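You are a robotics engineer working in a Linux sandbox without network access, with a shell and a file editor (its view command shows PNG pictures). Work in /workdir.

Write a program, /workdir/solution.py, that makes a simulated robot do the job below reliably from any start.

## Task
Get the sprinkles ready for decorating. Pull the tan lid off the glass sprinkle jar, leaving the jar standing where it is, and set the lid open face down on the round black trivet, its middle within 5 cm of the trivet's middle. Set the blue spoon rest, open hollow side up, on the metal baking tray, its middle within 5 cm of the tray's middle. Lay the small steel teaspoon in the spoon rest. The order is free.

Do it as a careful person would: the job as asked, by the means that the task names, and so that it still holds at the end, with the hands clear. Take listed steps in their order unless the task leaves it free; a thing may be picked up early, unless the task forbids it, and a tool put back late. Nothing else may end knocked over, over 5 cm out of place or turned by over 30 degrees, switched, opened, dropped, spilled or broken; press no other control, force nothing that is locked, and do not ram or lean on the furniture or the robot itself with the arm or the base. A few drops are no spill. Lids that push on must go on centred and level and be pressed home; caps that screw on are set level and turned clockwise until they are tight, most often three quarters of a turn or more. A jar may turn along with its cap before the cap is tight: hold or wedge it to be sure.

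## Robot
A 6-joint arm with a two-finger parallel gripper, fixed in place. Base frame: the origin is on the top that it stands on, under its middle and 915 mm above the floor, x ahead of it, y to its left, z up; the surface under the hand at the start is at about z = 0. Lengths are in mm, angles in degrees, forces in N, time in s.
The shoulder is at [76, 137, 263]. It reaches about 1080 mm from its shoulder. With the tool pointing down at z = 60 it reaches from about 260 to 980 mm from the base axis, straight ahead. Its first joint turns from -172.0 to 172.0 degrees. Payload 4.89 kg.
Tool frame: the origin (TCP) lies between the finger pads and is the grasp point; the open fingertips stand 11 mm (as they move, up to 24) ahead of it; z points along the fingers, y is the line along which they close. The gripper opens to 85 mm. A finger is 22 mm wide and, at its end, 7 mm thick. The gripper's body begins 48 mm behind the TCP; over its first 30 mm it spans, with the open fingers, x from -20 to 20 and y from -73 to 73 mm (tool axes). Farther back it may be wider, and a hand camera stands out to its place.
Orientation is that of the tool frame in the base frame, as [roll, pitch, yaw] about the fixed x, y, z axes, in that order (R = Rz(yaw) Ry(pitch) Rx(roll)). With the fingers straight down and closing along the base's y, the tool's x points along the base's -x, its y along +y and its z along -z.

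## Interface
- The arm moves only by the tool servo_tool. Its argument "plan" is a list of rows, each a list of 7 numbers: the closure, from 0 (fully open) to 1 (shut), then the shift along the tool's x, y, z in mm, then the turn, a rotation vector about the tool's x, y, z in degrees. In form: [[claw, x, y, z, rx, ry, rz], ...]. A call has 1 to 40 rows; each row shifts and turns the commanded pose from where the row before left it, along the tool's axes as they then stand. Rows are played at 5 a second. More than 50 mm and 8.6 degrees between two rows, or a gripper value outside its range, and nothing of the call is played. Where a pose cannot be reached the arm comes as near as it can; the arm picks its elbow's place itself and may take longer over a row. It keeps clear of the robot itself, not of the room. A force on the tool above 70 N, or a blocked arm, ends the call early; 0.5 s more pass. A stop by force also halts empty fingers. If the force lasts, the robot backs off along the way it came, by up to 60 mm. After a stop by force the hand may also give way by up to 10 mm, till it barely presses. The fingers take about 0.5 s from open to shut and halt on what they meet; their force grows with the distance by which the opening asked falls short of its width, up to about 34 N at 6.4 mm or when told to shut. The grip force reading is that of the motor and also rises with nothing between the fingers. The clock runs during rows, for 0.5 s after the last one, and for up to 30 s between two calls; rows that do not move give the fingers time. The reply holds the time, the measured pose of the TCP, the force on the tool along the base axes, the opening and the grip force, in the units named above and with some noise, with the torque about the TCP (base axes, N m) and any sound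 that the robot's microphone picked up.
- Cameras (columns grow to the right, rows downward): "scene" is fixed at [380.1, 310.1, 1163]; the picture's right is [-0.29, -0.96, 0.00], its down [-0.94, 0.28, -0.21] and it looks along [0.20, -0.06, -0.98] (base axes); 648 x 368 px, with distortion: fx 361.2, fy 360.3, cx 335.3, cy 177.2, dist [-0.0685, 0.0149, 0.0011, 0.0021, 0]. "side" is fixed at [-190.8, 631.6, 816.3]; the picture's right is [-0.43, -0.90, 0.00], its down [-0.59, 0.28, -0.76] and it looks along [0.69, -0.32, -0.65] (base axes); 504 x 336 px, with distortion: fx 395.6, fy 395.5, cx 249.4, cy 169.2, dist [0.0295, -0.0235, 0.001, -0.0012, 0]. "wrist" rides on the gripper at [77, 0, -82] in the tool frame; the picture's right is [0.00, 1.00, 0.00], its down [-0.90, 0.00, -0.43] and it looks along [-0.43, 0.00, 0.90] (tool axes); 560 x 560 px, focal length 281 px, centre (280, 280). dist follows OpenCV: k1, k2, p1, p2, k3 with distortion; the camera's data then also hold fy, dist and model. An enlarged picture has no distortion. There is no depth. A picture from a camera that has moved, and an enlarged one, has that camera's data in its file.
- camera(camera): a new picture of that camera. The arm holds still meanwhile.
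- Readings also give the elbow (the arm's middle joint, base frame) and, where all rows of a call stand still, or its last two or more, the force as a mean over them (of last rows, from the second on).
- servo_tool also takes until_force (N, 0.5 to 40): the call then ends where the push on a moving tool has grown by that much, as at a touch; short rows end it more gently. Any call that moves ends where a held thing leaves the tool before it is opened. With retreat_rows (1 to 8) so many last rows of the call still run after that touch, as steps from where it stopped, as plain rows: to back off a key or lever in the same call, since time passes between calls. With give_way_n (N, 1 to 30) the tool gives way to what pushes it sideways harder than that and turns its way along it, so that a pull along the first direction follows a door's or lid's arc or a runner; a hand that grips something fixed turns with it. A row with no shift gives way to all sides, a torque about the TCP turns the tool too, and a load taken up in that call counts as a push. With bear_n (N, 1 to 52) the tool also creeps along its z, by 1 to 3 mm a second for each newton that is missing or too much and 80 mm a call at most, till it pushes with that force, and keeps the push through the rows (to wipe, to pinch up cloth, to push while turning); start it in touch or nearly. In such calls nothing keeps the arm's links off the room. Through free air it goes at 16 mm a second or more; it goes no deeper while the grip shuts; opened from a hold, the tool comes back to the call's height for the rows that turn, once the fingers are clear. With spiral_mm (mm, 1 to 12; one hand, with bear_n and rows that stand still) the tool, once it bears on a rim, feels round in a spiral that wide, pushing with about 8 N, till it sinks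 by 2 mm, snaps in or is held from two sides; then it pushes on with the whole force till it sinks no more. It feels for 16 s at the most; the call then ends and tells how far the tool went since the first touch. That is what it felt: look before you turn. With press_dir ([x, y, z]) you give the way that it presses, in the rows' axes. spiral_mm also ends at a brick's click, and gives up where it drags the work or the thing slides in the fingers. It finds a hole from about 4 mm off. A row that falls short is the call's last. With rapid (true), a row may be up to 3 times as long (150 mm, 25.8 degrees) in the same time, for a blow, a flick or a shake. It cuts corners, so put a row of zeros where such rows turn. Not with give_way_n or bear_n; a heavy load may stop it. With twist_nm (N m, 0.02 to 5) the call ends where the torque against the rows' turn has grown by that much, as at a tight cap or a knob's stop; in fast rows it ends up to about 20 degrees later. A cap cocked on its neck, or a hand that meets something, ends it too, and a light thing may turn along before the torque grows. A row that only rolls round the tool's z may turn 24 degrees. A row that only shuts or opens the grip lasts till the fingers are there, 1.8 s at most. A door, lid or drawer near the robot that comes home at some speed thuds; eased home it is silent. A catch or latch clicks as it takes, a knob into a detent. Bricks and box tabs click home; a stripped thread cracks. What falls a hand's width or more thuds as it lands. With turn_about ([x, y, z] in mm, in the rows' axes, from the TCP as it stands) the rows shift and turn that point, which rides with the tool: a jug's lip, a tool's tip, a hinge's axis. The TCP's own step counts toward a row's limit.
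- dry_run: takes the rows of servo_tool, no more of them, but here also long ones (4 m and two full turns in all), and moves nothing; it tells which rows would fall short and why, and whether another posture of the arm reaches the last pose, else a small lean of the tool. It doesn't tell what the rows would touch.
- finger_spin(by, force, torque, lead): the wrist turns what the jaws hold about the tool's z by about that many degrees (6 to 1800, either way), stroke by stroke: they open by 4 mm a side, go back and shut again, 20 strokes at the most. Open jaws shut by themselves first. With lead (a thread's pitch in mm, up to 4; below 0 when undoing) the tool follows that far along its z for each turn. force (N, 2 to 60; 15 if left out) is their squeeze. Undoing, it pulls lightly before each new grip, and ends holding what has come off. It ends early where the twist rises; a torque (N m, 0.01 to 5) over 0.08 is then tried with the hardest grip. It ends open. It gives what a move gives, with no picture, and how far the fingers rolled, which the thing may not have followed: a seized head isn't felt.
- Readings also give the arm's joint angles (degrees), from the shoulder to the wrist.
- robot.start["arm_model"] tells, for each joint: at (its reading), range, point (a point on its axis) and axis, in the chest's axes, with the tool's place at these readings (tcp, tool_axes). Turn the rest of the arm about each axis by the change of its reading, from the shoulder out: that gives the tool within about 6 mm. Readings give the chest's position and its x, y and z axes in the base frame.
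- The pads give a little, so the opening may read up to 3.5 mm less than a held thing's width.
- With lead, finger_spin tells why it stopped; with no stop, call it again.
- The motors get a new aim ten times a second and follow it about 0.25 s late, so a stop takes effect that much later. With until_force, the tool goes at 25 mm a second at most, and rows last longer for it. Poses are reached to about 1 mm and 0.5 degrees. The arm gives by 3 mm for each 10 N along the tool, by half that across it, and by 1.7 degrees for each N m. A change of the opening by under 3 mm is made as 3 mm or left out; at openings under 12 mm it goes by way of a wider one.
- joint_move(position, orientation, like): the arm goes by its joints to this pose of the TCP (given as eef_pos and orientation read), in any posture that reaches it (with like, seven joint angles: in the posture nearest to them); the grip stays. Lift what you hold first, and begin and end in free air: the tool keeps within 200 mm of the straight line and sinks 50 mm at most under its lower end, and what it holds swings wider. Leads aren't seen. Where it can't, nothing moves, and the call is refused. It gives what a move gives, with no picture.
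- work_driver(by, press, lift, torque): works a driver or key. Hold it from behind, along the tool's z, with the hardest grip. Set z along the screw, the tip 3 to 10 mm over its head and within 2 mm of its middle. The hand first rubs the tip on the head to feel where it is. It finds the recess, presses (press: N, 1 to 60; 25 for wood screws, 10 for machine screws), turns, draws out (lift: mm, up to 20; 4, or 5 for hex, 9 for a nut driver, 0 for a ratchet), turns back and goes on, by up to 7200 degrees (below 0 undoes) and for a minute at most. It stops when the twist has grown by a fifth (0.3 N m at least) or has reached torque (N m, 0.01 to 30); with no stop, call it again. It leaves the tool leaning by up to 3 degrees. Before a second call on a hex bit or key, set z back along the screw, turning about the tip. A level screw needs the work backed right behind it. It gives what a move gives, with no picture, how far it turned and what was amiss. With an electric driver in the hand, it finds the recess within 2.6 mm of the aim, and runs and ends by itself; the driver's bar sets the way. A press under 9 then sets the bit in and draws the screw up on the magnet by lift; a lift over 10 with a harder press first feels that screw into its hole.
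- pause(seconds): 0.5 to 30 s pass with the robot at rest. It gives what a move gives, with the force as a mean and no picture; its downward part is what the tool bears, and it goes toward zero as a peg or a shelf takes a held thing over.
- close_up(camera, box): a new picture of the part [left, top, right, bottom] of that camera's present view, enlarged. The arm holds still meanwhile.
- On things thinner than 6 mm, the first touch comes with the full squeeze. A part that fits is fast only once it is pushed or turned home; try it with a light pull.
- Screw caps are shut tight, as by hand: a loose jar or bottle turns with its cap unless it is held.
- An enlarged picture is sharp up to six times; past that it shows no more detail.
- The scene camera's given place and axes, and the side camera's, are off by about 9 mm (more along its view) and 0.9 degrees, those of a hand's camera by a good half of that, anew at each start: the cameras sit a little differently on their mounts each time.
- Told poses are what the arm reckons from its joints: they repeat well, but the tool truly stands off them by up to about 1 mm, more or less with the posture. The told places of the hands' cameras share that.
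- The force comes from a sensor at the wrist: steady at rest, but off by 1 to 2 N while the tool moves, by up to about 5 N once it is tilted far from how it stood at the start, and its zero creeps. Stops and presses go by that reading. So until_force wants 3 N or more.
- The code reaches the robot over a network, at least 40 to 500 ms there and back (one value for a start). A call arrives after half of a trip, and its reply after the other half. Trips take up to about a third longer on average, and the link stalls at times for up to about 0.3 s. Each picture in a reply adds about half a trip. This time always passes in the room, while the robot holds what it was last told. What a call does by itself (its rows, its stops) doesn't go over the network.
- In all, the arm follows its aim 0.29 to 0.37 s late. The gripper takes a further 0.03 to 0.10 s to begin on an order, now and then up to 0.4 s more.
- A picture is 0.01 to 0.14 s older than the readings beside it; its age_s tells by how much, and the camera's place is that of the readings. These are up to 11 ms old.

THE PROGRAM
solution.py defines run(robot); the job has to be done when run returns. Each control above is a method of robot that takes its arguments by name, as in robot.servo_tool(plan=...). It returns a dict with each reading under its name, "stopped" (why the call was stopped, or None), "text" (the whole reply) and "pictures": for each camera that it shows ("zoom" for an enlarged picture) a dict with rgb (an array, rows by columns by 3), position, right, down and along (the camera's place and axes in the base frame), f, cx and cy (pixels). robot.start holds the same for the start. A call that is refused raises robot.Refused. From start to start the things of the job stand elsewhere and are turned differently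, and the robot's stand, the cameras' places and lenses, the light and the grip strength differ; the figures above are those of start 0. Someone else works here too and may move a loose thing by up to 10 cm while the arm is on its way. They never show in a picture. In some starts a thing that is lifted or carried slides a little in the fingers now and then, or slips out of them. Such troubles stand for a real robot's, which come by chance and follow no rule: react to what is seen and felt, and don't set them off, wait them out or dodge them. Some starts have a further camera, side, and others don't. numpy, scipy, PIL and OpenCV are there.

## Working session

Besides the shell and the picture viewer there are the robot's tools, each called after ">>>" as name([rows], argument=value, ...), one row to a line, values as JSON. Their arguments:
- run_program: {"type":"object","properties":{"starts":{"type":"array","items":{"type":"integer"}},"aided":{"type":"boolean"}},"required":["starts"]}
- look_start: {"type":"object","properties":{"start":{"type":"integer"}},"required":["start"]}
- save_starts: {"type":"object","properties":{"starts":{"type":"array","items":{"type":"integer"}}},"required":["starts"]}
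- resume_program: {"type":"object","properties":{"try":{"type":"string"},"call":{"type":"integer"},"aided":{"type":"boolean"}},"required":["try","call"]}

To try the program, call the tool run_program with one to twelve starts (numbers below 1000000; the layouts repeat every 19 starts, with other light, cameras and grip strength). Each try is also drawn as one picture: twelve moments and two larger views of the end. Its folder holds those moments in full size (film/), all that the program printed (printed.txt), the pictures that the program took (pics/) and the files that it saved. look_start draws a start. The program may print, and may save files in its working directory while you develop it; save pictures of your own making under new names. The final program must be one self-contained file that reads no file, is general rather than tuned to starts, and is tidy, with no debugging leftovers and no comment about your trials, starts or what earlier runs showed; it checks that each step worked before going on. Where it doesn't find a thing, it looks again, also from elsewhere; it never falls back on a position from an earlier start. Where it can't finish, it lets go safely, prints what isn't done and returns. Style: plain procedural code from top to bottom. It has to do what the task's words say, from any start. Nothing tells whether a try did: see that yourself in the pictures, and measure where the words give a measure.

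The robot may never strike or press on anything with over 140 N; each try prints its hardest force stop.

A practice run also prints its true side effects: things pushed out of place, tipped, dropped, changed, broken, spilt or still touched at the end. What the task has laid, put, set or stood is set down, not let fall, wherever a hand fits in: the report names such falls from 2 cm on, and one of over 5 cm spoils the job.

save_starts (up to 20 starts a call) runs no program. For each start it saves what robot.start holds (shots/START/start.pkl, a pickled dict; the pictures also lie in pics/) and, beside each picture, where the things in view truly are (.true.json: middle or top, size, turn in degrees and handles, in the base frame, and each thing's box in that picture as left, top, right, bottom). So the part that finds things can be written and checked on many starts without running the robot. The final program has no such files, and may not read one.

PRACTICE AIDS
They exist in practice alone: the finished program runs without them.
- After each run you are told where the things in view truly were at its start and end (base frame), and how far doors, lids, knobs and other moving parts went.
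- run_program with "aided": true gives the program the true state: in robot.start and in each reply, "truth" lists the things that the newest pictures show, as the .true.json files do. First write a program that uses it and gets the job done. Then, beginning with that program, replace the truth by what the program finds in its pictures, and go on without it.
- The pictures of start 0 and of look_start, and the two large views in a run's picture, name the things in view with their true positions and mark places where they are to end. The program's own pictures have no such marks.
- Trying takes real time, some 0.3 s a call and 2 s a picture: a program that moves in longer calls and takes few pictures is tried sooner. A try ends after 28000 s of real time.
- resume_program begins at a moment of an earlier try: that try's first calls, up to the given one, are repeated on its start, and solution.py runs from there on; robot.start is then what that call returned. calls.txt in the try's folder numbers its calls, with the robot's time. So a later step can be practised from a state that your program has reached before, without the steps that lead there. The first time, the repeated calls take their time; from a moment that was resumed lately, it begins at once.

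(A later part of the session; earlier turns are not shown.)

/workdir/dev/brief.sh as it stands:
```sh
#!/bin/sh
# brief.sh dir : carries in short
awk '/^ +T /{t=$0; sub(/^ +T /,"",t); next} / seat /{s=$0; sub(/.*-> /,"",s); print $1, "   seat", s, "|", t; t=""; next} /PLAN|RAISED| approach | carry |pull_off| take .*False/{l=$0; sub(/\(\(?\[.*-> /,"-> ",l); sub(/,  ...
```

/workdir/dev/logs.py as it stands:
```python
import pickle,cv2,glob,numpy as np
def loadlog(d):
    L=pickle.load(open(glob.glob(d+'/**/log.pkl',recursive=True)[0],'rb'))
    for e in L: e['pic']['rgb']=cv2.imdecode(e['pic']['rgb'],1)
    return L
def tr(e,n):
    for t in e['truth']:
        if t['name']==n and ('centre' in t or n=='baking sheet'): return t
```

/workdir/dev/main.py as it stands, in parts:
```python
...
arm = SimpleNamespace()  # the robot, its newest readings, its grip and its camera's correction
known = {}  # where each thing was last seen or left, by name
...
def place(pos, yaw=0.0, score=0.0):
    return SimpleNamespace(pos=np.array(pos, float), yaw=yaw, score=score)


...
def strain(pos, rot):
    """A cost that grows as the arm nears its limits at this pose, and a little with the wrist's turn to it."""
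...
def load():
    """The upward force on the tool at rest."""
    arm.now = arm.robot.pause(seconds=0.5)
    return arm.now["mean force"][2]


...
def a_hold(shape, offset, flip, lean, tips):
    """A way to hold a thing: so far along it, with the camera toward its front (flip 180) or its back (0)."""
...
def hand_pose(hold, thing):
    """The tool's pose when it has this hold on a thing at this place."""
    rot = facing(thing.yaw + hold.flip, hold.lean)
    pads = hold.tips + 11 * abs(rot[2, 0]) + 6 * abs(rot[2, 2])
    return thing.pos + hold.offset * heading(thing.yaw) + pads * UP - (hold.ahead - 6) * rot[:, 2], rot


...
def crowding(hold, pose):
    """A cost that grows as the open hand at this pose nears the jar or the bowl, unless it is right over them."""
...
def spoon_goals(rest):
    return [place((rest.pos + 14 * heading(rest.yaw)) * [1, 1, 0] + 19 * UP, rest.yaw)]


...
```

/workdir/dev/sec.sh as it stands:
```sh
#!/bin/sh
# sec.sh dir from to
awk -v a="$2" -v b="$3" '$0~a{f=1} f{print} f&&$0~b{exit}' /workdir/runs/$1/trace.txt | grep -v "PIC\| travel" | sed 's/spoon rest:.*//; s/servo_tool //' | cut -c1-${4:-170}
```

>>> run_program(starts=[218,219,220,224,225,226,227,211,213,210,209,216], aided=true)

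```text
start 218: the program ran to its end; ended at 949 s after 592 calls; force stops 0; side effects: none; picture: runs/035_start218/film.png
truly, at the start (base frame, mm): sprinkle jar middle [931.0, -94.0, 47.0], turned 103.0 degrees; lid middle [931.0, -94.0, 97.0], turned 103.0 degrees; trivet top [335.0, 139.0, 19.0], turned -52.0 degrees; spoon rest middle [293.0, -262.0, 14.0], turned -128.0 degrees; baking sheet top [742.0, -309.0, 4.0], turned -129.0 degrees; teaspoon middle [940.0, 49.0, 7.0], turned 135.0 degrees
truly, at the end (base frame, mm): sprinkle jar middle [915.0, -88.0, 47.0], turned 106.0 degrees; lid middle [335.0, 139.0, 32.0], turned 122.0 degrees; trivet top [335.0, 139.0, 19.0], turned -52.0 degrees; spoon rest middle [745.0, -308.0, 18.0], turned -129.0 degrees; baking sheet top [742.0, -309.0, 4.0], turned -129.0 degrees; teaspoon middle [736.0, -315.0, 22.0], turned -129.0 degrees; baking tray middle [742.0, -309.0, 9.0], turned -129.0 degrees; wafer bowl middle [785.0, 64.0, 34.0], turned 135.0 degrees
the lid has not come off
the lid has not come off
the lid has not come off
the lid has not come off
the lid has not come off
the lid has not come off
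the lid has not come off
the lid has not come off
the lid has not come off
the lid has not come off
the lid has not come off
Done.

start 219: the program ran to its end; ended at 350 s after 215 calls; force stops 0; side effects: none; picture: runs/035_start219/film.png
truly, at the start (base frame, mm): sprinkle jar middle [935.0, -112.0, 47.0], turned -8.0 degrees; lid middle [935.0, -112.0, 97.0], turned -8.0 degrees; trivet top [249.0, 124.0, 19.0], turned -80.0 degrees; spoon rest middle [400.0, -355.0, 14.0], turned -118.0 degrees; baking sheet top [640.0, -180.0, 4.0], turned 137.0 degrees; teaspoon middle [843.0, 185.0, 7.0], turned 124.0 degrees; baking tray middle [640.0, -180.0, 9.0], turned 137.0 degrees; trivet middle [249.0, 124.0, 10.0], turned -80.0 degrees
truly, at the end (base frame, mm): sprinkle jar middle [931.0, -111.0, 47.0], turned -8.0 degrees; lid middle [249.0, 125.0, 32.0], turned -83.0 degrees; trivet top [249.0, 124.0, 19.0], turned -80.0 degrees; spoon rest middle [641.0, -173.0, 18.0], turned 136.0 degrees; baking sheet top [640.0, -180.0, 4.0], turned 137.0 degrees; teaspoon middle [633.0, -164.0, 21.0], turned 135.0 degrees; baking tray middle [640.0, -180.0, 9.0], turned 137.0 degrees; wafer bowl middle [750.0, 99.0, 34.0], turned 135.0 degrees
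truly, parts that move: first island drawer slides from 0 (shut) to 420 (open) mm: 0 at the start, 0 to 0 on the way, 0 at the end
a move was stopped: stopped in row 1: the held thing left the tool; the commanded pose is now the measured one
Done.

start 220: the program ran to its end; ended at 221 s after 157 calls; force stops 0; side effects: none; picture: runs/035_start220/film.png
truly, at the start (base frame, mm): sprinkle jar middle [933.0, -127.0, 47.0], turned -30.0 degrees; lid middle [933.0, -127.0, 97.0], turned -30.0 degrees; trivet top [292.0, -111.0, 18.0], turned -112.0 degrees; spoon rest middle [413.0, -457.0, 14.0], turned -173.0 degrees; baking sheet top [640.0, -251.0, 4.0], turned 137.0 degrees; teaspoon middle [868.0, 88.0, 7.0], turned 130.0 degrees; trivet middle [292.0, -111.0, 9.0], turned -112.0 degrees
truly, at the end (base frame, mm): sprinkle jar middle [929.0, -128.0, 47.0], turned -30.0 degrees; lid middle [292.0, -111.0, 31.0], turned -134.0 degrees; trivet top [292.0, -111.0, 18.0], turned -112.0 degrees; spoon rest middle [639.0, -245.0, 18.0], turned 137.0 degrees; baking sheet top [640.0, -251.0, 4.0], turned 137.0 degrees; teaspoon middle [632.0, -233.0, 22.0], turned 138.0 degrees; baking tray middle [640.0, -251.0, 9.0], turned 137.0 degrees; wafer bowl middle [750.0, 28.0, 34.0], turned 135.0 degrees; trivet middle [292.0, -111.0, 9.0], turned -112.0 degrees
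Done.

start 224: the program ran to its end; ended at 212 s after 163 calls; force stops 0; side effects: none; picture: runs/035_start224/film.png
truly, at the start (base frame, mm): sprinkle jar middle [841.0, -4.0, 47.0], turned -14.0 degrees; lid middle [841.0, -4.0, 97.0], turned -14.0 degrees; trivet top [231.0, 102.0, 18.0], turned 149.0 degrees; spoon rest middle [328.0, -352.0, 14.0], turned -20.0 degrees; baking sheet top [579.0, -194.0, 4.0], turned 152.0 degrees; teaspoon middle [856.0, 112.0, 7.0], turned 140.0 degrees; pretzel bag middle [404.0, 385.0, 49.0]; plain pretzel middle [418.0, 352.0, 39.0], turned 150.0 degrees; plain pretzel middle [427.0, 351.0, 35.0], turned 23.0 degrees; plain pretzel middle [461.0, 385.0, 40.0], turned -111.0 degrees; plain pretzel middle [434.0, 345.0, 31.0], turned 137.0 degrees; plain pretzel middle [457.0, 388.0, 34.0], turned -160.0 degrees; plain pretzel middle [396.0, 375.0, 32.0], turned -147.0 degrees; plain pretzel middle [456.0, 377.0, 28.0], turned 65.0 degrees; plain pretzel middle [443.0, 354.0, 23.0], turned -107.0 degrees; plain pretzel middle [435.0, 345.0, 18.0], turned -8.0 degrees
truly, at the end (base frame, mm): sprinkle jar middle [843.0, -5.0, 47.0], turned -15.0 degrees; lid middle [230.0, 100.0, 31.0], turned -45.0 degrees; trivet top [231.0, 102.0, 18.0], turned 149.0 degrees; spoon rest middle [583.0, -196.0, 18.0], turned 152.0 degrees; baking sheet top [579.0, -194.0, 4.0], turned 152.0 degrees; teaspoon middle [570.0, -191.0, 23.0], turned 147.0 degrees; baking tray middle [579.0, -194.0, 9.0], turned 152.0 degrees; wafer bowl middle [679.0, 170.0, 34.0], turned 135.0 degrees
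Done.

start 225: the program ran to its end; ended at 244 s after 191 calls; force stops 0; side effects: none; picture: runs/035_start225/film.png
truly, at the start (base frame, mm): sprinkle jar middle [969.0, -197.0, 47.0], turned -153.0 degrees; lid middle [969.0, -197.0, 97.0], turned -153.0 degrees; trivet top [419.0, 22.0, 18.0], turned -105.0 degrees; spoon rest middle [318.0, -320.0, 14.0], turned -22.0 degrees; baking sheet top [733.0, -267.0, 4.0], turned 140.0 degrees; teaspoon middle [940.0, 49.0, 7.0], turned 135.0 degrees; trivet middle [419.0, 22.0, 9.0], turned -105.0 degrees; pretzel bag middle [510.0, 279.0, 49.0]; plain pretzel middle [524.0, 246.0, 39.0], turned 150.0 degrees; plain pretzel middle [534.0, 245.0, 35.0], turned 23.0 degrees; plain pretzel middle [465.0, 284.0, 37.0], turned -112.0 degrees; plain pretzel middle [540.0, 239.0, 31.0], turned 137.0 degrees; plain pretzel middle [503.0, 269.0, 32.0], turned -147.0 degrees; plain pretzel middle [467.0, 286.0, 25.0], turned 55.0 degrees; plain pretzel middle [475.0, 297.0, 32.0], turned 88.0 degrees; plain pretzel middle [504.0, 264.0, 20.0], turned 68.0 degrees
truly, at the end (base frame, mm): sprinkle jar middle [969.0, -200.0, 47.0], turned -152.0 degrees; lid middle [419.0, 21.0, 31.0], turned -88.0 degrees; trivet top [419.0, 22.0, 18.0], turned -105.0 degrees; spoon rest middle [733.0, -259.0, 18.0], turned 139.0 degrees; baking sheet top [733.0, -267.0, 4.0], turned 140.0 degrees; teaspoon middle [725.0, -249.0, 22.0], turned 140.0 degrees; baking tray middle [733.0, -267.0, 9.0], turned 140.0 degrees; wafer bowl middle [785.0, 64.0, 34.0], turned 135.0 degrees
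Done.

start 226: the program ran to its end; ended at 189 s after 157 calls; force stops 0; side effects: none; picture: runs/035_start226/film.png
truly, at the start (base frame, mm): sprinkle jar middle [974.0, -202.0, 47.0], turned 27.0 degrees; lid middle [974.0, -202.0, 97.0], turned 27.0 degrees; trivet top [273.0, -59.0, 18.0], turned -115.0 degrees; spoon rest middle [298.0, -409.0, 14.0], turned 90.0 degrees; baking sheet top [596.0, -250.0, 4.0], turned -30.0 degrees; teaspoon middle [905.0, 14.0, 7.0], turned 135.0 degrees; plain pretzel middle [489.0, 210.0, 39.0], turned 150.0 degrees; plain pretzel middle [498.0, 210.0, 35.0], turned 23.0 degrees; plain pretzel middle [505.0, 204.0, 31.0], turned 137.0 degrees; plain pretzel middle [531.0, 244.0, 40.0], turned -111.0 degrees; pretzel bag middle [475.0, 244.0, 49.0]; plain pretzel middle [513.0, 213.0, 23.0], turned -107.0 degrees; plain pretzel middle [528.0, 246.0, 34.0], turned -160.0 degrees; plain pretzel middle [527.0, 235.0, 28.0], turned 65.0 degrees; plain pretzel middle [506.0, 204.0, 18.0], turned -8.0 degrees; wafer bowl middle [750.0, 28.0, 34.0], turned 135.0 degrees
truly, at the end (base frame, mm): sprinkle jar middle [974.0, -204.0, 47.0], turned 27.0 degrees; lid middle [286.0, -66.0, 31.0], turned -180.0 degrees; trivet top [273.0, -59.0, 18.0], turned -115.0 degrees; spoon rest middle [599.0, -249.0, 18.0], turned 150.0 degrees; baking sheet top [596.0, -250.0, 4.0], turned -30.0 degrees; teaspoon middle [588.0, -243.0, 22.0], turned 150.0 degrees; baking tray middle [596.0, -250.0, 9.0], turned -30.0 degrees; wafer bowl middle [750.0, 28.0, 34.0], turned 135.0 degrees; trivet middle [273.0, -59.0, 9.0], turned -115.0 degrees
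Done.

start 227: the program ran to its end; ended at 190 s after 153 calls; force stops 0; side effects: none; picture: runs/035_start227/film.png
truly, at the start (base frame, mm): sprinkle jar middle [954.0, -190.0, 47.0], turned 57.0 degrees; lid middle [954.0, -190.0, 97.0], turned 57.0 degrees; trivet top [279.0, -91.0, 18.0], turned -74.0 degrees; spoon rest middle [521.0, -432.0, 14.0], turned 138.0 degrees; baking sheet top [640.0, -251.0, 4.0], turned 137.0 degrees; teaspoon middle [830.0, -126.0, 7.0], turned 78.0 degrees; baking tray middle [640.0, -251.0, 9.0], turned 137.0 degrees; wafer bowl middle [750.0, 28.0, 34.0], turned 135.0 degrees; trivet middle [279.0, -91.0, 9.0], turned -74.0 degrees
truly, at the end (base frame, mm): sprinkle jar middle [953.0, -190.0, 47.0], turned 57.0 degrees; lid middle [277.0, -91.0, 31.0], turned 178.0 degrees; trivet top [279.0, -91.0, 18.0], turned -74.0 degrees; spoon rest middle [637.0, -246.0, 18.0], turned 136.0 degrees; baking sheet top [640.0, -251.0, 4.0], turned 137.0 degrees; teaspoon middle [629.0, -237.0, 22.0], turned 136.0 degrees; baking tray middle [640.0, -251.0, 9.0], turned 137.0 degrees; wafer bowl middle [750.0, 28.0, 34.0], turned 135.0 degrees
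Done.

start 211: the program ran to its end; ended at 423 s after 286 calls; force stops 0; side effects: none; picture: runs/035_start211/film.png
truly, at the start (base frame, mm): sprinkle jar middle [827.0, -89.0, 47.0], turned -167.0 degrees; lid middle [827.0, -89.0, 97.0], turned -167.0 degrees; trivet top [260.0, -86.0, 18.0], turned 128.0 degrees; spoon rest middle [507.0, -555.0, 14.0], turned -72.0 degrees; baking sheet top [640.0, -251.0, 4.0], turned 137.0 degrees; teaspoon middle [905.0, 14.0, 7.0], turned 135.0 degrees; trivet middle [260.0, -86.0, 9.0], turned 128.0 degrees; baking tray middle [640.0, -251.0, 9.0], turned 137.0 degrees
truly, at the end (base frame, mm): sprinkle jar middle [825.0, -86.0, 47.0], turned -168.0 degrees; lid middle [258.0, -87.0, 31.0], turned 162.0 degrees; trivet top [260.0, -86.0, 18.0], turned 128.0 degrees; spoon rest middle [634.0, -246.0, 18.0], turned -43.0 degrees; baking sheet top [640.0, -251.0, 4.0], turned 137.0 degrees; teaspoon middle [642.0, -256.0, 22.0], turned -44.0 degrees; baking tray middle [640.0, -251.0, 9.0], turned 137.0 degrees; wafer bowl middle [750.0, 28.0, 34.0], turned 135.0 degrees
the lid has not come off
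a move was stopped: stopped in row 4: the held thing left the tool; the commanded pose is now the measured one
a move was stopped: stopped in row 4: the held thing left the tool; the commanded pose is now the measured one
Done.

start 213: the program ran to its end; ended at 604 s after 443 calls; force stops 0; side effects: none; picture: runs/035_start213/film.png
truly, at the start (base frame, mm): sprinkle jar middle [766.0, 105.0, 47.0], turned -123.0 degrees; lid middle [766.0, 105.0, 97.0], turned -123.0 degrees; trivet top [12.0, 316.0, 19.0], turned -13.0 degrees; spoon rest middle [324.0, -322.0, 14.0], turned -118.0 degrees; baking sheet top [365.0, 66.0, 4.0], turned 123.0 degrees; teaspoon middle [588.0, 427.0, 7.0], turned -39.0 degrees; wafer bowl middle [537.0, 311.0, 34.0], turned 135.0 degrees; baking tray middle [365.0, 66.0, 9.0], turned 123.0 degrees; plain pretzel middle [293.0, 487.0, 31.0], turned 137.0 degrees; plain pretzel middle [286.0, 493.0, 35.0], turned 23.0 degrees; plain pretzel middle [277.0, 493.0, 39.0], turned 150.0 degrees; plain pretzel middle [301.0, 495.0, 23.0], turned -107.0 degrees; plain pretzel middle [294.0, 486.0, 18.0], turned -8.0 degrees; plain pretzel middle [319.0, 527.0, 40.0], turned -111.0 degrees; plain pretzel middle [315.0, 518.0, 28.0], turned 65.0 degrees; plain pretzel middle [292.0, 484.0, 9.0], turned 155.0 degrees
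truly, at the end (base frame, mm): sprinkle jar middle [765.0, 109.0, 47.0], turned -123.0 degrees; lid middle [12.0, 317.0, 32.0], turned -49.0 degrees; trivet top [12.0, 316.0, 19.0], turned -13.0 degrees; spoon rest middle [366.0, 72.0, 18.0], turned 122.0 degrees; baking sheet top [365.0, 66.0, 4.0], turned 123.0 degrees; teaspoon middle [364.0, 83.0, 22.0], turned 126.0 degrees; baking tray middle [365.0, 66.0, 9.0], turned 123.0 degrees; wafer bowl middle [534.0, 313.0, 34.0], turned 136.0 degrees
Done.

start 210: the program ran to its end; ended at 222 s after 229 calls; force stops 0; side effects: none; picture: runs/035_start210/film.png
truly, at the start (base frame, mm): sprinkle jar middle [720.0, 57.0, 47.0], turned -87.0 degrees; lid middle [720.0, 57.0, 97.0], turned -87.0 degrees; trivet top [129.0, 234.0, 18.0], turned 102.0 degrees; spoon rest middle [330.0, -287.0, 14.0], turned 101.0 degrees; baking sheet top [440.0, -11.0, 4.0], turned 135.0 degrees; teaspoon middle [759.0, 128.0, 7.0], turned -45.0 degrees; pretzel bag middle [334.0, 456.0, 49.0]; plain pretzel middle [347.0, 422.0, 39.0], turned 150.0 degrees; plain pretzel middle [357.0, 422.0, 35.0], turned 23.0 degrees; plain pretzel middle [363.0, 416.0, 31.0], turned 137.0 degrees; plain pretzel middle [390.0, 456.0, 40.0], turned -111.0 degrees; plain pretzel middle [326.0, 446.0, 32.0], turned -147.0 degrees; plain pretzel middle [386.0, 458.0, 34.0], turned -160.0 degrees; plain pretzel middle [372.0, 425.0, 23.0], turned -107.0 degrees; plain pretzel middle [385.0, 447.0, 28.0], turned 65.0 degrees; plain pretzel middle [365.0, 416.0, 18.0], turned -8.0 degrees
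truly, at the end (base frame, mm): sprinkle jar middle [719.0, 62.0, 47.0], turned -87.0 degrees; lid middle [128.0, 234.0, 31.0], turned -27.0 degrees; trivet top [129.0, 234.0, 18.0], turned 102.0 degrees; spoon rest middle [438.0, -4.0, 18.0], turned 134.0 degrees; baking sheet top [440.0, -11.0, 4.0], turned 135.0 degrees; teaspoon middle [428.0, 8.0, 22.0], turned 134.0 degrees; baking tray middle [440.0, -11.0, 9.0], turned 135.0 degrees; wafer bowl middle [608.0, 240.0, 34.0], turned 135.0 degrees; trivet middle [129.0, 234.0, 9.0], turned 102.0 degrees
Done.

start 209: the program ran to its end; ended at 257 s after 181 calls; force stops 0; side effects: none; picture: runs/035_start209/film.png
truly, at the start (base frame, mm): sprinkle jar middle [739.0, 558.0, 47.0], turned 115.0 degrees; lid middle [739.0, 558.0, 97.0], turned 115.0 degrees; trivet top [216.0, 250.0, 18.0], turned -88.0 degrees; spoon rest middle [797.0, -76.0, 14.0], turned -63.0 degrees; baking sheet top [653.0, 315.0, 4.0], turned -176.0 degrees; teaspoon middle [630.0, 650.0, 7.0], turned -180.0 degrees
truly, at the end (base frame, mm): sprinkle jar middle [739.0, 558.0, 47.0], turned 115.0 degrees; lid middle [216.0, 249.0, 31.0], turned -139.0 degrees; trivet top [216.0, 250.0, 18.0], turned -88.0 degrees; spoon rest middle [658.0, 316.0, 18.0], turned -176.0 degrees; baking sheet top [653.0, 315.0, 4.0], turned -176.0 degrees; teaspoon middle [646.0, 316.0, 22.0], turned -177.0 degrees; baking tray middle [653.0, 315.0, 9.0], turned -176.0 degrees; wafer bowl middle [510.0, 550.0, 34.0], turned -180.0 degrees
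Done.

start 216: the program ran to its end; ended at 340 s after 356 calls; force stops 0; side effects: none; picture: runs/035_start216/film.png
truly, at the start (base frame, mm): sprinkle jar middle [491.0, -379.0, 47.0], turned -65.0 degrees; lid middle [491.0, -379.0, 97.0], turned -65.0 degrees; trivet top [537.0, 272.0, 18.0], turned -49.0 degrees; spoon rest middle [231.0, 214.0, 14.0], turned -51.0 degrees; baking sheet top [315.0, -145.0, 4.0], turned 47.0 degrees; teaspoon middle [580.0, -410.0, 7.0], turned 45.0 degrees; tongs middle [544.0, -608.0, 15.0], turned 138.0 degrees; wafer bowl middle [594.0, -255.0, 34.0], turned 45.0 degrees; dipping fork middle [654.0, -548.0, 6.0], turned 129.0 degrees; baking tray middle [315.0, -145.0, 9.0], turned 47.0 degrees
truly, at the end (base frame, mm): sprinkle jar middle [490.0, -379.0, 47.0], turned -64.0 degrees; lid middle [536.0, 272.0, 31.0], turned 10.0 degrees; trivet top [537.0, 272.0, 18.0], turned -49.0 degrees; spoon rest middle [310.0, -156.0, 18.0], turned -133.0 degrees; baking sheet top [315.0, -145.0, 4.0], turned 47.0 degrees; teaspoon middle [307.0, -164.0, 22.0], turned -132.0 degrees; baking tray middle [315.0, -145.0, 9.0], turned 47.0 degrees; wafer bowl middle [594.0, -255.0, 34.0], turned 45.0 degrees
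Done.
```

```bash
cd /workdir; dev/sec.sh 035_start218 " take " "pull_off" 200 | head -50; grep "approach (lid\|pull_off\|pop" runs/035_start218/trace.txt | sed 's/, (\[.*-> / -> /' | cut -c1-170
```

```text
  46.5 take (lid, [929.3, -92.8, 85.0] y0 s0.88, ([332.4, 140.8, 19.0] y0 s0.00, [332.4, 140.8, 19.0] y15 s0.00, [332.4, 140.8, 19.0] y30 s0.00, [332.4, 140.8, 19.0] y45 s0.00), Counter()) -> True [1.
  48.5   n4 [930.2, -90.1, 114.7] [-175.2, 0.0, -179.7] F[-0.3, 2.6, 3.5] M[0.46, 0.15, 0.01] w68.8 g35.4  
            T lid [932.0, -92.0, 99.0] t4 off [1.8, -1.9, -0.7] foot 87 jar [931.0, -95.0, 49.0] t4
  50.7   n6 [930.4, -96.7, 114.5] [175.8, 0.1, 180.0] F[-0.4, -3.4, 4.8] M[-0.72, 0.12, -0.04] w68.8 g35.6  
            T lid [932.0, -96.0, 99.0] t4 off [1.6, 0.7, -0.5] foot 87 jar [931.0, -92.0, 49.0] t4
  52.2   n3 [929.7, -93.1, 118.6] [-179.8, 0.0, -180.0] F[0.5, 0.3, -2.8] M[-0.04, 0.07, 0.0] w68.8 g35.7  
            T lid [931.0, -93.0, 103.0] t0 off [1.3, 0.1, -0.6] foot 91 jar [931.0, -94.0, 53.0] t0
  53.4   pause n0 [929.7, -93.1, 118.6] [-179.8, 0.0, -180.0] F[0.35, -0.04, -2.78] M[0.01, 0.07, -0.02] w68.8 g35.0  
            T lid [931.0, -93.0, 103.0] t0 off [1.3, 0.1, -0.6] foot 91 jar [931.0, -94.0, 53.0] t0
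  53.4 load () -> -2.78 [0.0s]
  55.3   n5 [930.1, -89.5, 114.3] [-175.6, 0.0, -179.9] F[0.3, 4.1, 5.4] M[0.6, 0.09, 0.0] w68.8 g35.8  
            T lid [932.0, -91.0, 99.0] t4 off [1.9, -1.5, -0.3] foot 87 jar [931.0, -94.0, 49.0] t4
  57.4   n6 [930.3, -96.1, 113.9] [175.7, 0.1, 179.9] F[-0.7, -2.8, 5.6] M[-0.68, 0.12, -0.03] w68.8 g35.7  
            T lid [932.0, -95.0, 99.0] t4 off [1.7, 1.1, 0.1] foot 86 jar [931.0, -92.0, 49.0] t4
  59.0   n3 [929.7, -92.9, 119.2] [180.0, 0.1, 179.9] F[-0.1, 0.0, -2.4] M[-0.01, 0.0, -0.01] w68.8 g35.8  
            T lid [931.0, -93.0, 104.0] t0 off [1.3, -0.1, -0.2] foot 92 jar [931.0, -93.0, 54.0] t0
  60.2   pause n0 [929.6, -93.0, 119.5] [180.0, 0.1, 179.9] F[0.19, 0.08, -2.69] M[-0.02, 0.03, -0.03] w68.8 g35.6  
            T lid [931.0, -93.0, 104.0] t0 off [1.4, 0.0, -0.5] foot 92 jar [931.0, -93.0, 54.0] t0
  60.2 load () -> -2.69 [0.0s]
  62.1   n5 [930.2, -89.5, 113.7] [-175.4, -0.1, 180.0] F[-0.4, 4.0, 6.0] M[0.63, 0.15, 0.01] w68.8 g35.6  
            T lid [932.0, -91.0, 99.0] t4 off [1.8, -1.5, 0.3] foot 86 jar [931.0, -95.0, 49.0] t4
  64.2   n6 [930.2, -96.4, 113.3] [175.9, -0.1, 179.9] F[0.1, -3.1, 6.1] M[-0.72, 0.07, -0.03] w68.8 g35.8  
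            T lid [932.0, -96.0, 99.0] t4 off [1.8, 0.4, 0.7] foot 86 jar [931.0, -92.0, 49.0] t4
  65.9   n4 [929.4, -93.0, 119.7] [-179.9, -0.1, -180.0] F[0.4, 0.4, -2.5] M[-0.07, 0.05, -0.02] w68.8 g35.5  
            T lid [931.0, -93.0, 105.0] t1 off [1.6, 0.0, 0.3] foot 92 jar [930.0, -93.0, 55.0] t1
  67.2   pause n0 [929.4, -93.2, 119.5] [-179.8, -0.1, -180.0] F[0.3, 0.3, -2.76] M[-0.05, 0.06, -0.02] w68.8 g35.6  
            T lid [931.0, -93.0, 105.0] t1 off [1.6, 0.2, 0.5] foot 92 jar [930.0, -93.0, 55.0] t1
  67.2 load () -> -2.76 [0.0s]
  69.1   n5 [930.5, -89.5, 113.1] [-175.9, -0.1, -179.8] F[-1.1, 4.5, 7.7] M[0.78, 0.06, 0.02] w68.8 g35.0  
            T lid [932.0, -91.0, 99.0] t4 off [1.5, -1.5, 0.9] foot 86 jar [931.0, -94.0, 49.0] t4
  71.2   n6 [930.4, -97.0, 113.0] [176.1, -0.1, 179.9] F[-0.3, -4.5, 7.2] M[-0.84, 0.08, -0.02] w68.8 g35.9  
            T lid [932.0, -96.0, 99.0] t4 off [1.6, 1.0, 1.0] foot 86 jar [930.0, -93.0, 49.0] t4
  72.9   n4 [929.3, -93.3, 119.3] [-179.8, -0.2, -179.9] F[0.1, 0.3, -2.6] M[-0.06, 0.02, -0.02] w68.8 g35.3  
            T lid [931.0, -94.0, 105.0] t1 off [1.7, -0.7, 0.7] foot 92 jar [929.0, -94.0, 55.0] t1
  74.1   pause n0 [929.4, -93.3, 119.3] [-179.8, -0.2, -179.9] F[0.23, 0.31, -2.76] M[-0.06, 0.03, -0.02] w68.8 g35.3  
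            T lid [931.0, -94.0, 105.0] t1 off [1.6, -0.7, 0.7] foot 92 jar [929.0, -94.0, 55.0] t1
  74.1 load () -> -2.76 [0.0s]
  75.6   n3 [929.4, -93.4, 113.5] [-179.8, -0.2, -179.9] F[0.8, -0.2, -2.3] M[0.02, 0.1, -0.01] w68.8 g35.3  
            T lid [931.0, -94.0, 99.0] t1 off [1.6, -0.6, 0.5] foot 86 jar [930.0, -94.0, 49.0] t1
  76.9   n1 [929.4, -93.4, 113.5] [-179.8, -0.2, -179.9] F[0.63, 0.22, -0.22] M[-0.06, 0.1, -0.01] w82.4 g0.1  
            T lid [928.0, -94.0, 97.0] t0 off [-1.4, -0.6, -1.5] foot 86 jar [928.0, -94.0, 47.0] t0
  78.4   n3 [929.7, -93.4, 143.2] [-179.8, -0.2, -179.9] F[-0.2, 0.1, 0.1] M[-0.03, -0.02, -0.02] w82.4 g0.1  
  79.7   n2 [929.6, -92.7, 223.5] [-179.8, -0.1, -179.9] F[0.9, 0.1, 0.1] M[-0.01, 0.14, 0.0] w82.4 g0.0  
  79.7 pull_off () RAISED Stuck('the lid has not come off')
  33.8 approach (lid, [929.3, -92.8, 85.0] y0 s0.88 -> (hold(0,180,0,11.0), 180) [0.5s]
  79.7 pull_off () RAISED Stuck('the lid has not come off')
  95.4 approach (lid, [926.7, -92.6, 85.0] y0 s0.88 -> (hold(0,180,0,11.0), 180) [0.5s]
 141.2 pull_off () RAISED Stuck('the lid has not come off')
 156.3 approach (lid, [925.5, -91.8, 85.0] y0 s0.87 -> (hold(0,180,0,11.0), 180) [0.6s]
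 202.7 pull_off () RAISED Stuck('the lid has not come off')
 218.7 approach (lid, [924.9, -91.6, 85.0] y0 s0.88 -> (hold(0,180,0,11.0), 180) [0.5s]
 264.7 pull_off () RAISED Stuck('the lid has not come off')
 280.2 approach (lid, [923.7, -89.2, 85.0] y0 s0.87 -> (hold(0,180,0,11.0), 180) [0.4s]
 326.1 pull_off () RAISED Stuck('the lid has not come off')
 341.6 approach (lid, [922.6, -88.4, 85.0] y0 s0.87 -> (hold(0,180,0,11.0), 180) [0.5s]
 387.7 pull_off () RAISED Stuck('the lid has not come off')
 403.2 approach (lid, [921.8, -87.0, 85.0] y0 s0.87 -> (hold(0,180,0,11.0), 180) [0.5s]
 449.2 pull_off () RAISED Stuck('the lid has not come off')
 464.8 approach (lid, [920.5, -88.0, 85.0] y0 s0.87 -> (hold(0,180,0,11.0), 180) [0.5s]
 510.5 pull_off () RAISED Stuck('the lid has not come off')
 526.0 approach (lid, [919.4, -86.5, 85.0] y0 s0.88 -> (hold(0,180,0,11.0), 180) [0.4s]
 571.6 pull_off () RAISED Stuck('the lid has not come off')
 587.3 approach (lid, [918.3, -86.1, 85.0] y0 s0.87 -> (hold(0,180,0,11.0), 180) [0.5s]
 635.5 pull_off () RAISED Stuck('the lid has not come off')
 780.6 approach (lid, [919.1, -84.9, 85.0] y0 s0.90 -> (hold(0,180,0,11.0), 300) [0.5s]
 826.6 pull_off () RAISED Stuck('the lid has not come off')
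 842.6 approach (lid, [918.1, -85.7, 85.0] y0 s0.90 -> (hold(0,180,0,11.0), 300) [0.5s]
 881.9   servo_tool n4 [919.5, -86.0, 119.5] [179.8, -0.2, -60.0] F[0.1, -0.6, -0.3] M[0.0, 0.12, -0.04] w69.1 g34.3  pop
 884.6 pull_off () -> None [0.0s]
```

```bash
cd /workdir; for s in 213 216; do echo == $s; grep "approach\|take \|RAISED\|feel_toward\|locate (teas\|roll_of\|_step" runs/035_start$s/trace.txt | sed 's/, (\[.*-> / -> /' | cut -c1-150 | tail -45; done
```

```text
== 213
 284.8 approach (teaspoon, [635.1, 341.1, 1.0] y317 s0.60 -> (hold(46,0,-20,1.5), 317.28) [0.1s]
 295.6 feel_toward ([673.4, 305.8, 27.8], R) -> 0.46 [0.0s]
 302.5 take (teaspoon, [635.1, 341.1, 1.0] y317 s0.60 -> False [2.8s]
 302.5 spoon_step (Counter({(46, 0, -10): 1.0, (46, 0, -20): 1.0})) -> False [6.8s]
 311.4 locate (teaspoon) -> [627.9, 341.7, 1.0] y311 s0.65 [2.6s]
 318.0 approach (teaspoon, [627.9, 341.7, 1.0] y311 s0.65 -> (hold(46,0,-30,1.5), 310.94) [0.1s]
 328.5 feel_toward ([663.9, 300.5, 27.9], R) -> 0.78 [0.0s]
 336.4 take (teaspoon, [627.9, 341.7, 1.0] y311 s0.65 -> False [2.6s]
 336.4 spoon_step (Counter({(46, 0, -10): 1.0, (46, 0, -20): 1.0, (46, 0, -30): 1.0})) -> False [6.6s]
 345.1 locate (teaspoon) -> [622.7, 344.9, 1.0] y321 s0.53 [2.7s]
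 352.3 approach (teaspoon, [622.7, 344.9, 1.0] y321 s0.53 -> (hold(46,0,-40,1.5), 320.53) [0.2s]
 362.8 feel_toward ([666.5, 308.6, 27.2], R) -> 0.61 [0.0s]
 369.7 take (teaspoon, [622.7, 344.9, 1.0] y321 s0.53 -> False [2.8s]
 369.7 spoon_step (Counter({(46, 0, -10): 1.0, (46, 0, -20): 1.0, (46, 0, -30): 1.0, (46, 0, -40): 1.0})) -> False [6.9s]
 378.6 locate (teaspoon) -> [613.8, 343.9, 1.0] y316 s0.63 [2.7s]
 385.7 approach (teaspoon, [613.8, 343.9, 1.0] y316 s0.63 -> (hold(46,0,-40,1.5), 316.39) [0.1s]
 396.4 feel_toward ([655.0, 301.3, 27.2], R) -> 1.02 [0.0s]
 404.7 take (teaspoon, [613.8, 343.9, 1.0] y316 s0.63 -> False [2.7s]
 404.7 spoon_step (Counter({(46, 0, -40): 2.0, (46, 0, -10): 1.0, (46, 0, -20): 1.0, (46, 0, -30): 1.0})) -> False [6.7s]
 413.5 locate (teaspoon) -> [611.8, 350.1, 1.0] y321 s0.59 [2.6s]
 420.4 approach (teaspoon, [611.8, 350.1, 1.0] y321 s0.59 -> (hold(46,0,-40,1.5), 320.7) [0.1s]
 430.9 feel_toward ([655.8, 314.3, 27.2], R) -> 0.55 [0.0s]
 437.7 take (teaspoon, [611.8, 350.1, 1.0] y321 s0.59 -> False [2.6s]
 437.7 spoon_step (Counter({(46, 0, -40): 3.0, (46, 0, -10): 1.0, (46, 0, -20): 1.0, (46, 0, -30): 1.0})) -> False [6.5s]
 446.6 locate (teaspoon) -> [608.5, 351.1, 1.0] y312 s0.58 [2.5s]
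 453.4 approach (teaspoon, [608.5, 351.1, 1.0] y312 s0.58 -> (hold(46,0,-40,1.5), 311.52) [0.1s]
 463.9 feel_toward ([646.4, 308.8, 27.2], R) -> 1.07 [0.0s]
 470.8 take (teaspoon, [608.5, 351.1, 1.0] y312 s0.58 -> False [2.5s]
 470.8 spoon_step (Counter({(46, 0, -40): 4.0, (46, 0, -10): 1.0, (46, 0, -20): 1.0, (46, 0, -30): 1.0})) -> False [6.2s]
 488.7 locate (teaspoon) -> [601.4, 351.4, 1.0] y305 s0.59 [5.3s]
 499.1 approach (teaspoon, [601.4, 351.4, 1.0] y305 s0.59 -> (hold(46,0,-30,1.5), 304.92) [0.1s]
 509.8 feel_toward ([632.9, 306.1, 27.9], R) -> 0.63 [0.0s]
 516.8 take (teaspoon, [601.4, 351.4, 1.0] y305 s0.59 -> False [2.8s]
 516.8 spoon_step (Counter({(46, 0, -40): 4.0, (46, 0, -30): 2.0, (46, 0, -10): 1.0, (46, 0, -20): 1.0})) -> False [9.4s]
 525.4 locate (teaspoon) -> [597.8, 357.2, 1.0] y316 s0.63 [2.7s]
 532.5 approach (teaspoon, [597.8, 357.2, 1.0] y316 s0.63 -> (hold(46,0,-40,1.5), 316.04) [0.1s]
 543.3 feel_toward ([638.0, 318.2, 27.2], R) -> 1.03 [0.0s]
 547.1 take (teaspoon, [597.8, 357.2, 1.0] y316 s0.63 -> True [2.7s]
 568.8 feel_toward ([328.4, 129.5, 45.2], R) -> 0.18 [0.0s]
 572.8 spoon_step (Counter({(46, 0, -40): 4.0, (46, 0, -30): 2.0, (46, 0, -10): 1.0, (46, 0, -20): 1.0})) -> False [7.4s]
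 576.2 spoon_step (Counter({(46, 0, -40): 4.0, (46, 0, -30): 2.0, (46, 0, -10): 1.0, (46, 0, -20): 1.0})) -> True [1.9s]
 589.5 lid_step (Counter()) -> True [1.0s]
 599.5 roll_of ([365.9, 72.1, 2.0] y123 s0.94) -> 5.22 [0.1s]
 599.5 rest_step (Counter()) -> True [1.4s]
 601.6 spoon_step (Counter()) -> True [2.0s]
== 216
 106.7 approach (spoon rest, [231.1, 217.9, 2.0] y309 s0.90 -> (hold(-25,180,-20,1), 308.88) [0.1s]
 109.7 approach (spoon rest, [211.5, 170.5, 2.0] y307 s0.91 -> (hold(-25,180,-30,1), 307.17) [0.1s]
 117.8 feel_toward ([191.8, 197.0, 26.3], R) -> 1.23 [0.0s]
 121.3 take (spoon rest, [232.3, 216.6, 2.0] y308 s0.94 -> True [1.7s]
 127.5 feel_toward ([192.1, 196.5, 16.3], R) -> 9.88 [0.0s]
 131.3 rest_step (Counter({(-25, 180, -30): 1.0})) -> False [3.3s]
 145.3 approach (spoon rest, [213.7, 169.7, 2.0] y307 s0.94 -> (hold(-40,180,-30,1), 306.73) [0.1s]
 153.5 feel_toward ([184.3, 209.4, 26.4], R) -> 1.25 [0.0s]
 156.6 take (spoon rest, [213.7, 169.7, 2.0] y307 s0.94 -> True [0.8s]
 162.9 feel_toward ([183.4, 210.3, 16.4], R) -> 10.15 [0.0s]
 166.7 rest_step (Counter({(-25, 180, -30): 1.0, (-40, 180, -30): 1.0})) -> False [2.5s]
 182.3 approach (spoon rest, [214.9, 169.7, 2.0] y306 s0.94 -> (hold(-40,180,-20,1), 306.26) [0.1s]
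 190.4 feel_toward ([187.6, 207.4, 26.1], R) -> 0.88 [0.0s]
 193.5 take (spoon rest, [214.9, 169.7, 2.0] y306 s0.94 -> True [0.8s]
 210.8 feel_toward ([343.3, -120.8, 20.1], R) -> 9.87 [0.0s]
 214.4 rest_step (Counter({(-25, 180, -30): 1.0, (-40, 180, -30): 1.0})) -> False [3.6s]
 219.5 roll_of ([310.2, -154.5, 2.0] y227 s0.93) -> -5.02 [0.1s]
 219.5 rest_step (Counter({(-25, 180, -30): 1.0, (-40, 180, -30): 1.0, 'rolled': 1})) -> False [1.5s]
 224.6 roll_of ([310.3, -154.5, 2.0] y227 s0.93) -> -5.21 [0.1s]
 224.6 rest_step (Counter({'rolled': 2, (-25, 180, -30): 1.0, (-40, 180, -30): 1.0})) -> False [1.5s]
 229.7 roll_of ([310.2, -154.5, 2.0] y227 s0.93) -> -5.25 [0.1s]
 229.7 rest_step (Counter({'rolled': 2, (-25, 180, -30): 1.0, (-40, 180, -30): 1.0})) -> True [1.4s]
 235.6 locate (teaspoon) -> [581.1, -409.1, 1.0] y43 s0.69 [2.7s]
 242.4 approach (teaspoon, [581.1, -409.1, 1.0] y43 s0.69 -> (hold(0,0,-20,1.5), 43.11) [0.1s]
 252.6 feel_toward ([585.7, -403.8, 28.8], R) -> 0.28 [0.0s]
 255.8 take (teaspoon, [581.1, -409.1, 1.0] y43 s0.69 -> True [2.8s]
 275.0 feel_toward ([297.6, -169.7, 46.8], R) -> 0.45 [0.0s]
 278.9 spoon_step (Counter()) -> False [7.3s]
 280.9 spoon_step (Counter()) -> True [1.9s]
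 288.8 lid_step (Counter()) -> True [0.8s]
 296.3 roll_of ([310.1, -154.7, 2.0] y227 s0.93) -> -2.88 [0.1s]
 296.3 rest_step (Counter({'rolled': 1})) -> False [1.4s]
 302.2 roll_of ([310.2, -154.7, 2.0] y227 s0.93) -> -3.13 [0.1s]
 302.2 rest_step (Counter({'rolled': 2})) -> False [1.5s]
 308.5 roll_of ([310.1, -154.6, 2.0] y227 s0.93) -> -2.64 [0.1s]
 308.5 rest_step (Counter({'rolled': 2})) -> True [1.4s]
 310.1 spoon_step (Counter()) -> True [1.8s]
 317.9 lid_step (Counter()) -> True [0.8s]
 325.5 roll_of ([310.0, -155.0, 2.0] y227 s0.93) -> -4.04 [0.1s]
 325.5 rest_step (Counter({'rolled': 1})) -> False [1.5s]
 331.4 roll_of ([310.4, -154.8, 2.0] y227 s0.93) -> -3.99 [0.1s]
 331.4 rest_step (Counter({'rolled': 2})) -> False [1.5s]
 337.3 roll_of ([310.2, -155.1, 2.0] y227 s0.93) -> -4.32 [0.1s]
 337.3 rest_step (Counter({'rolled': 2})) -> True [1.3s]
 338.9 spoon_step (Counter()) -> True [1.9s]
```

```bash
cd /workdir; dev/brief.sh 035_start216 200 | sed -n '/approach (spoon rest/,$p' | head -24; grep "approach (teas\|take (teas\|RAISED\|locate (teas" runs/035_start213/trace.txt | sed 's/, (\[.*-> / -> /' | cut -c1-150 | head -8; dev/sec.sh 035_start213 "^ 284.8 approach" "take " 150; grep -n " 46\.[0-9] s\| 4[45]\.[0-9] s" runs/035_start218/calls.txt
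```

```text
  93.4 approach (spoon rest, [232.3, 216.6, 2.0] y308 s0.94, -> (hold(-25,180,-20,1), 308.45) [0.1s]
 106.7 approach (spoon rest, [231.1, 217.9, 2.0] y309 s0.90, -> (hold(-25,180,-20,1), 308.88) [0.1s]
 109.7 approach (spoon rest, [211.5, 170.5, 2.0] y307 s0.91, -> (hold(-25,180,-30,1), 307.17) [0.1s]
121.3    seat sunk 5.1 tipped -3.1 s0.81 [0.1s] | lid [536.0, 272.0, 31.0] t0 off [-0.3, -0.3, 0.9] foot 18
 121.3 PLAN 31 high 0 [(212, 172, 44, -413), (294, 137, 44, -413), (376, 102, 44, -413), (389, 46, 44, -427), (364, -20, 44, -449), (339, -87, 44, -470), (313, -153, 44, -492)] [0.1s]
123.2    seat sunk -0.8 tipped 18.3 s0.79 [0.2s] | spoon rest [212.0, 168.0, 51.0] t24 off [0.4, -2.7, -7.5] foot 44
 123.2 carry -> False [0.2s]
 145.3 approach (spoon rest, [213.7, 169.7, 2.0] y307 s0.94, -> (hold(-40,180,-30,1), 306.73) [0.1s]
156.6    seat sunk 0.0 tipped 0.3 s0.80 [0.2s] | spoon rest [214.0, 168.0, 14.0] t16 off [1.6, -2.4, -1.7] foot 2
 156.6 PLAN 31 high 0 [(212, 173, 44, -414), (294, 137, 44, -414), (376, 102, 44, -414), (389, 46, 44, -428), (364, -21, 44, -449), (338, -87, 44, -471), (313, -154, 44, -492)] [0.1s]
158.7    seat sunk -1.3 tipped 21.8 s0.80 [0.2s] | spoon rest [213.0, 170.0, 43.0] t26 off [1.6, -2.2, -15.1] foot 44
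 158.7 carry -> False [0.2s]
 182.3 approach (spoon rest, [214.9, 169.7, 2.0] y306 s0.94, -> (hold(-40,180,-20,1), 306.26) [0.1s]
193.5    seat sunk -1.7 tipped 0.6 s0.80 [0.2s] | spoon rest [215.0, 168.0, 14.0] t16 off [3.3, -4.3, -2.0] foot 2
 193.5 PLAN 31 high 0 [(214, 172, 44, -414), (296, 136, 44, -414), (378, 101, 44, -414), (390, 45, 44, -428), (364, -21, 44, -449), (339, -88, 44, -471), (313, -154, 44, -492)] [0.1s]
195.4    seat sunk -1.8 tipped 1.0 s0.80 [0.1s] | spoon rest [214.0, 168.0, 57.0] t16 off [1.0, -2.9, -1.9] foot 45
197.7    seat sunk -0.8 tipped 0.4 s0.81 [0.2s] | spoon rest [331.0, 120.0, 56.0] t16 off [1.4, -3.1, -1.4] foot 43
200.1    seat sunk -1.0 tipped 0.0 s0.79 [0.1s] | spoon rest [397.0, 56.0, 57.0] t16 off [1.2, -2.6, -0.7] foot 44
202.6    seat sunk -1.2 tipped 0.9 s0.78 [0.2s] | spoon rest [358.0, -38.0, 57.0] t16 off [-1.2, -3.6, -1.3] foot 44
204.9    seat sunk -1.5 tipped 0.9 s0.77 [0.2s] | spoon rest [321.0, -130.0, 56.0] t16 off [-2.6, -2.3, -1.8] foot 44
 206.3 carry -> True [0.8s]
 242.4 approach (teaspoon, [581.1, -409.1, 1.0] y43 s0.69, -> (hold(0,0,-20,1.5), 43.11) [0.1s]
 255.8 PLAN 40 high 9 [(581, -408, 44, 45), (509, -356, 112, 45), (437, -304, 51, 45), (391, -267, 44, 29), (372, -246, 52, -5), (353, -225, 52, -39), (334, -203, 52, -72), (315, -182, 52, -106)] [0.1
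 270.5 carry -> True [0.0s]
 214.2 locate (teaspoon) -> [590.2, 427.2, 1.0] y320 s0.49 [23.1s]
 225.7 approach (teaspoon, [590.2, 427.2, 1.0] y320 s0.49 -> (hold(-24,180,-30,1.5), 320.44) [0.2s]
 241.7 approach (teaspoon, [589.1, 426.5, 1.0] y321 s0.70 -> (hold(-24,180,-30,1.5), 320.72) [0.1s]
 251.9 approach (teaspoon, [639.2, 343.2, 1.0] y319 s0.69 -> (hold(46,0,-10,1.5), 319.02) [0.1s]
 269.4 take (teaspoon, [590.2, 427.2, 1.0] y320 s0.49 -> False [7.7s]
 278.3 locate (teaspoon) -> [635.1, 341.1, 1.0] y317 s0.60 [2.7s]
 284.8 approach (teaspoon, [635.1, 341.1, 1.0] y317 s0.60 -> (hold(46,0,-20,1.5), 317.28) [0.1s]
 302.5 take (teaspoon, [635.1, 341.1, 1.0] y317 s0.60 -> False [2.8s]
 284.8 approach (teaspoon, [635.1, 341.1, 1.0] y317 s0.60, ([358.1, 83.5, 19.0] y122 s0.00), Counter({(46, 0, -10): 1.0})) -> (hold(46,0,-20,1.5), 317
 284.8 search (view, teaspoon, [635.1, 341.1, 1.0], 130) -> ([635.1, 341.3, 1.0] y317 s0.49, [567.7, 377.8, 1.0] y322 s0.32) [1.2s]
 284.8 search (view, teaspoon, [635.1, 341.3, 1.0], 25) -> ([635.3, 340.8, 1.0] y317 s0.67) [0.7s]
 284.8 search (view, wafer bowl, [635.3, 340.8, 1.0], 350) -> ([537.7, 311.0, 0.0] y0 s0.91) [0.1s]
 284.8 search (view, jar, [764.6, 105.0, 0.0], 110) -> () [0.0s]
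 288.4   n1 [699.9, 281.4, 126.4] [179.9, -20.2, 137.5] F[0.8, -0.5, 0.0] M[0.05, 0.08, 0.03] w45.1 g0.2  
 292.7   n9 [677.9, 300.8, 44.6] [-180.0, -19.7, 137.4] F[0.2, -0.4, 0.3] M[0.03, -0.03, 0.02] w45.1 g0.0  
 295.6   n10 [673.4, 306.2, 27.7] [-179.9, -19.7, 137.4] F[0.2, -1.1, 0.7] M[0.11, -0.04, -0.01] w45.1 g0.0  
 295.6 feel_toward ([673.4, 305.8, 27.8], R) -> 0.46 [0.0s]
 295.6 search (view, teaspoon, [635.3, 340.8, 1.0], 7) -> ([634.8, 341.0, 1.0] y317 s0.55) [0.6s]
 297.5   pause n0 [673.5, 306.1, 27.8] [-180.0, -19.7, 137.4] F[0.18, -1.07, 0.71] M[0.1, -0.01, 0.0] w45.1 g0.0  
 297.5 load () -> 0.71 [0.0s]
 298.8   n1 [673.5, 306.5, 28.6] [-180.0, -20.0, 137.5] F[0.22, -1.52, 1.9] M[0.06, -0.01, 0.0] w8.1 g41.8  
 300.2   n1 [673.6, 306.6, 27.7] [-180.0, -20.0, 137.5] F[0.15, -1.13, 0.52] M[0.13, 0.01, -0.02] w45.6 g0.1  
 302.5   n7 [705.0, 277.4, 145.7] [179.9, -20.0, 137.4] F[0.6, -1.1, -0.2] M[0.13, 0.06, 0.02] w45.6 g0.1  
 302.5 take (teaspoon, [635.1, 341.1, 1.0] y317 s0.60, ([358.1, 83.5, 19.0] y122 s0.00), Counter({(46, 0, -10): 1.0, (46, 0, -20): 1.0})) -> False [2.
24:24 44.5 s pause
25:25 46.5 s servo_tool
26:26 46.7 s camera
```

```bash
cd /workdir; cat > dev/t_crowd.py <<'E'
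import sys; sys.path.insert(0,'/workdir/dev')
from logs import *
import main as m
from types import SimpleNamespace
st=pickle.load(open('/workdir/shots/4/start.pkl','rb'))
m.arm.robot=SimpleNamespace(start=st); m.arm.now=st
m.known['wafer bowl']=m.place([537,311,0]); m.known['jar']=m.place([765,109,0])
sp=m.place([635,341,1],317)
goal=m.spoon_goals(m.place([366,72,2],123))
for off in (-24,-12,0,10,18,46):
  for flip in (180,0):
    r=[]
    for lean in range(0,-41,-10):
        h=m.a_hold(m.SPOON,off,flip,lean,1.5); p=m.hand_pose(h,sp)
        r.append(f"{24-np.sqrt(25*m.crowding(h,p)):5.0f}/{m.strain(*p):.0f}/{m.strain(*m.hand_pose(h,goal[0])):.0f}")
    print(off,flip,round(h.width,1),*r)
E
python3 dev/t_crowd.py; grep -n "PIC" runs/035_start213/trace.txt | awk '$2>280 && $2<303' | head
```

```text
-24 180 6.9   -12/0/1   -15/0/0   -19/0/0   -17/0/0   -18/0/0
-24 0 6.9   -12/0/1   -11/0/2    -7/0/2    -4/0/2    -5/0/2
-12 180 6.1   -12/0/1   -15/0/1   -19/0/0   -18/0/0   -18/0/0
-12 0 6.1   -12/0/1    -8/0/2    -5/0/3    -4/0/2    -2/0/2
0 180 5.4   -12/0/2   -15/0/1   -17/0/0   -17/0/0   -16/0/0
0 0 5.4   -12/0/2    -8/0/2    -5/0/3     1/0/2     8/0/1
10 180 4.9    -7/0/2   -11/0/1   -13/0/0   -13/0/0   -15/0/0
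10 0 4.9    -7/0/2    -3/0/3     2/0/3     9/0/2    16/0/1
18 180 18.4    -6/0/2   -11/0/1   -14/0/0   -15/0/0   -16/0/0
18 0 18.4    -6/0/2    -1/0/3     5/0/3    12/0/2    19/0/1
46 180 28.4     6/0/2     4/0/1    -1/0/1    -8/0/0   -16/0/0
46 0 28.4     6/0/2    16/0/3    24/0/2    24/0/2    24/0/1
407: 284.8 PIC 70 wrist
409: 284.8 PIC 71 zoom
417: 295.6 PIC 72 wrist
```

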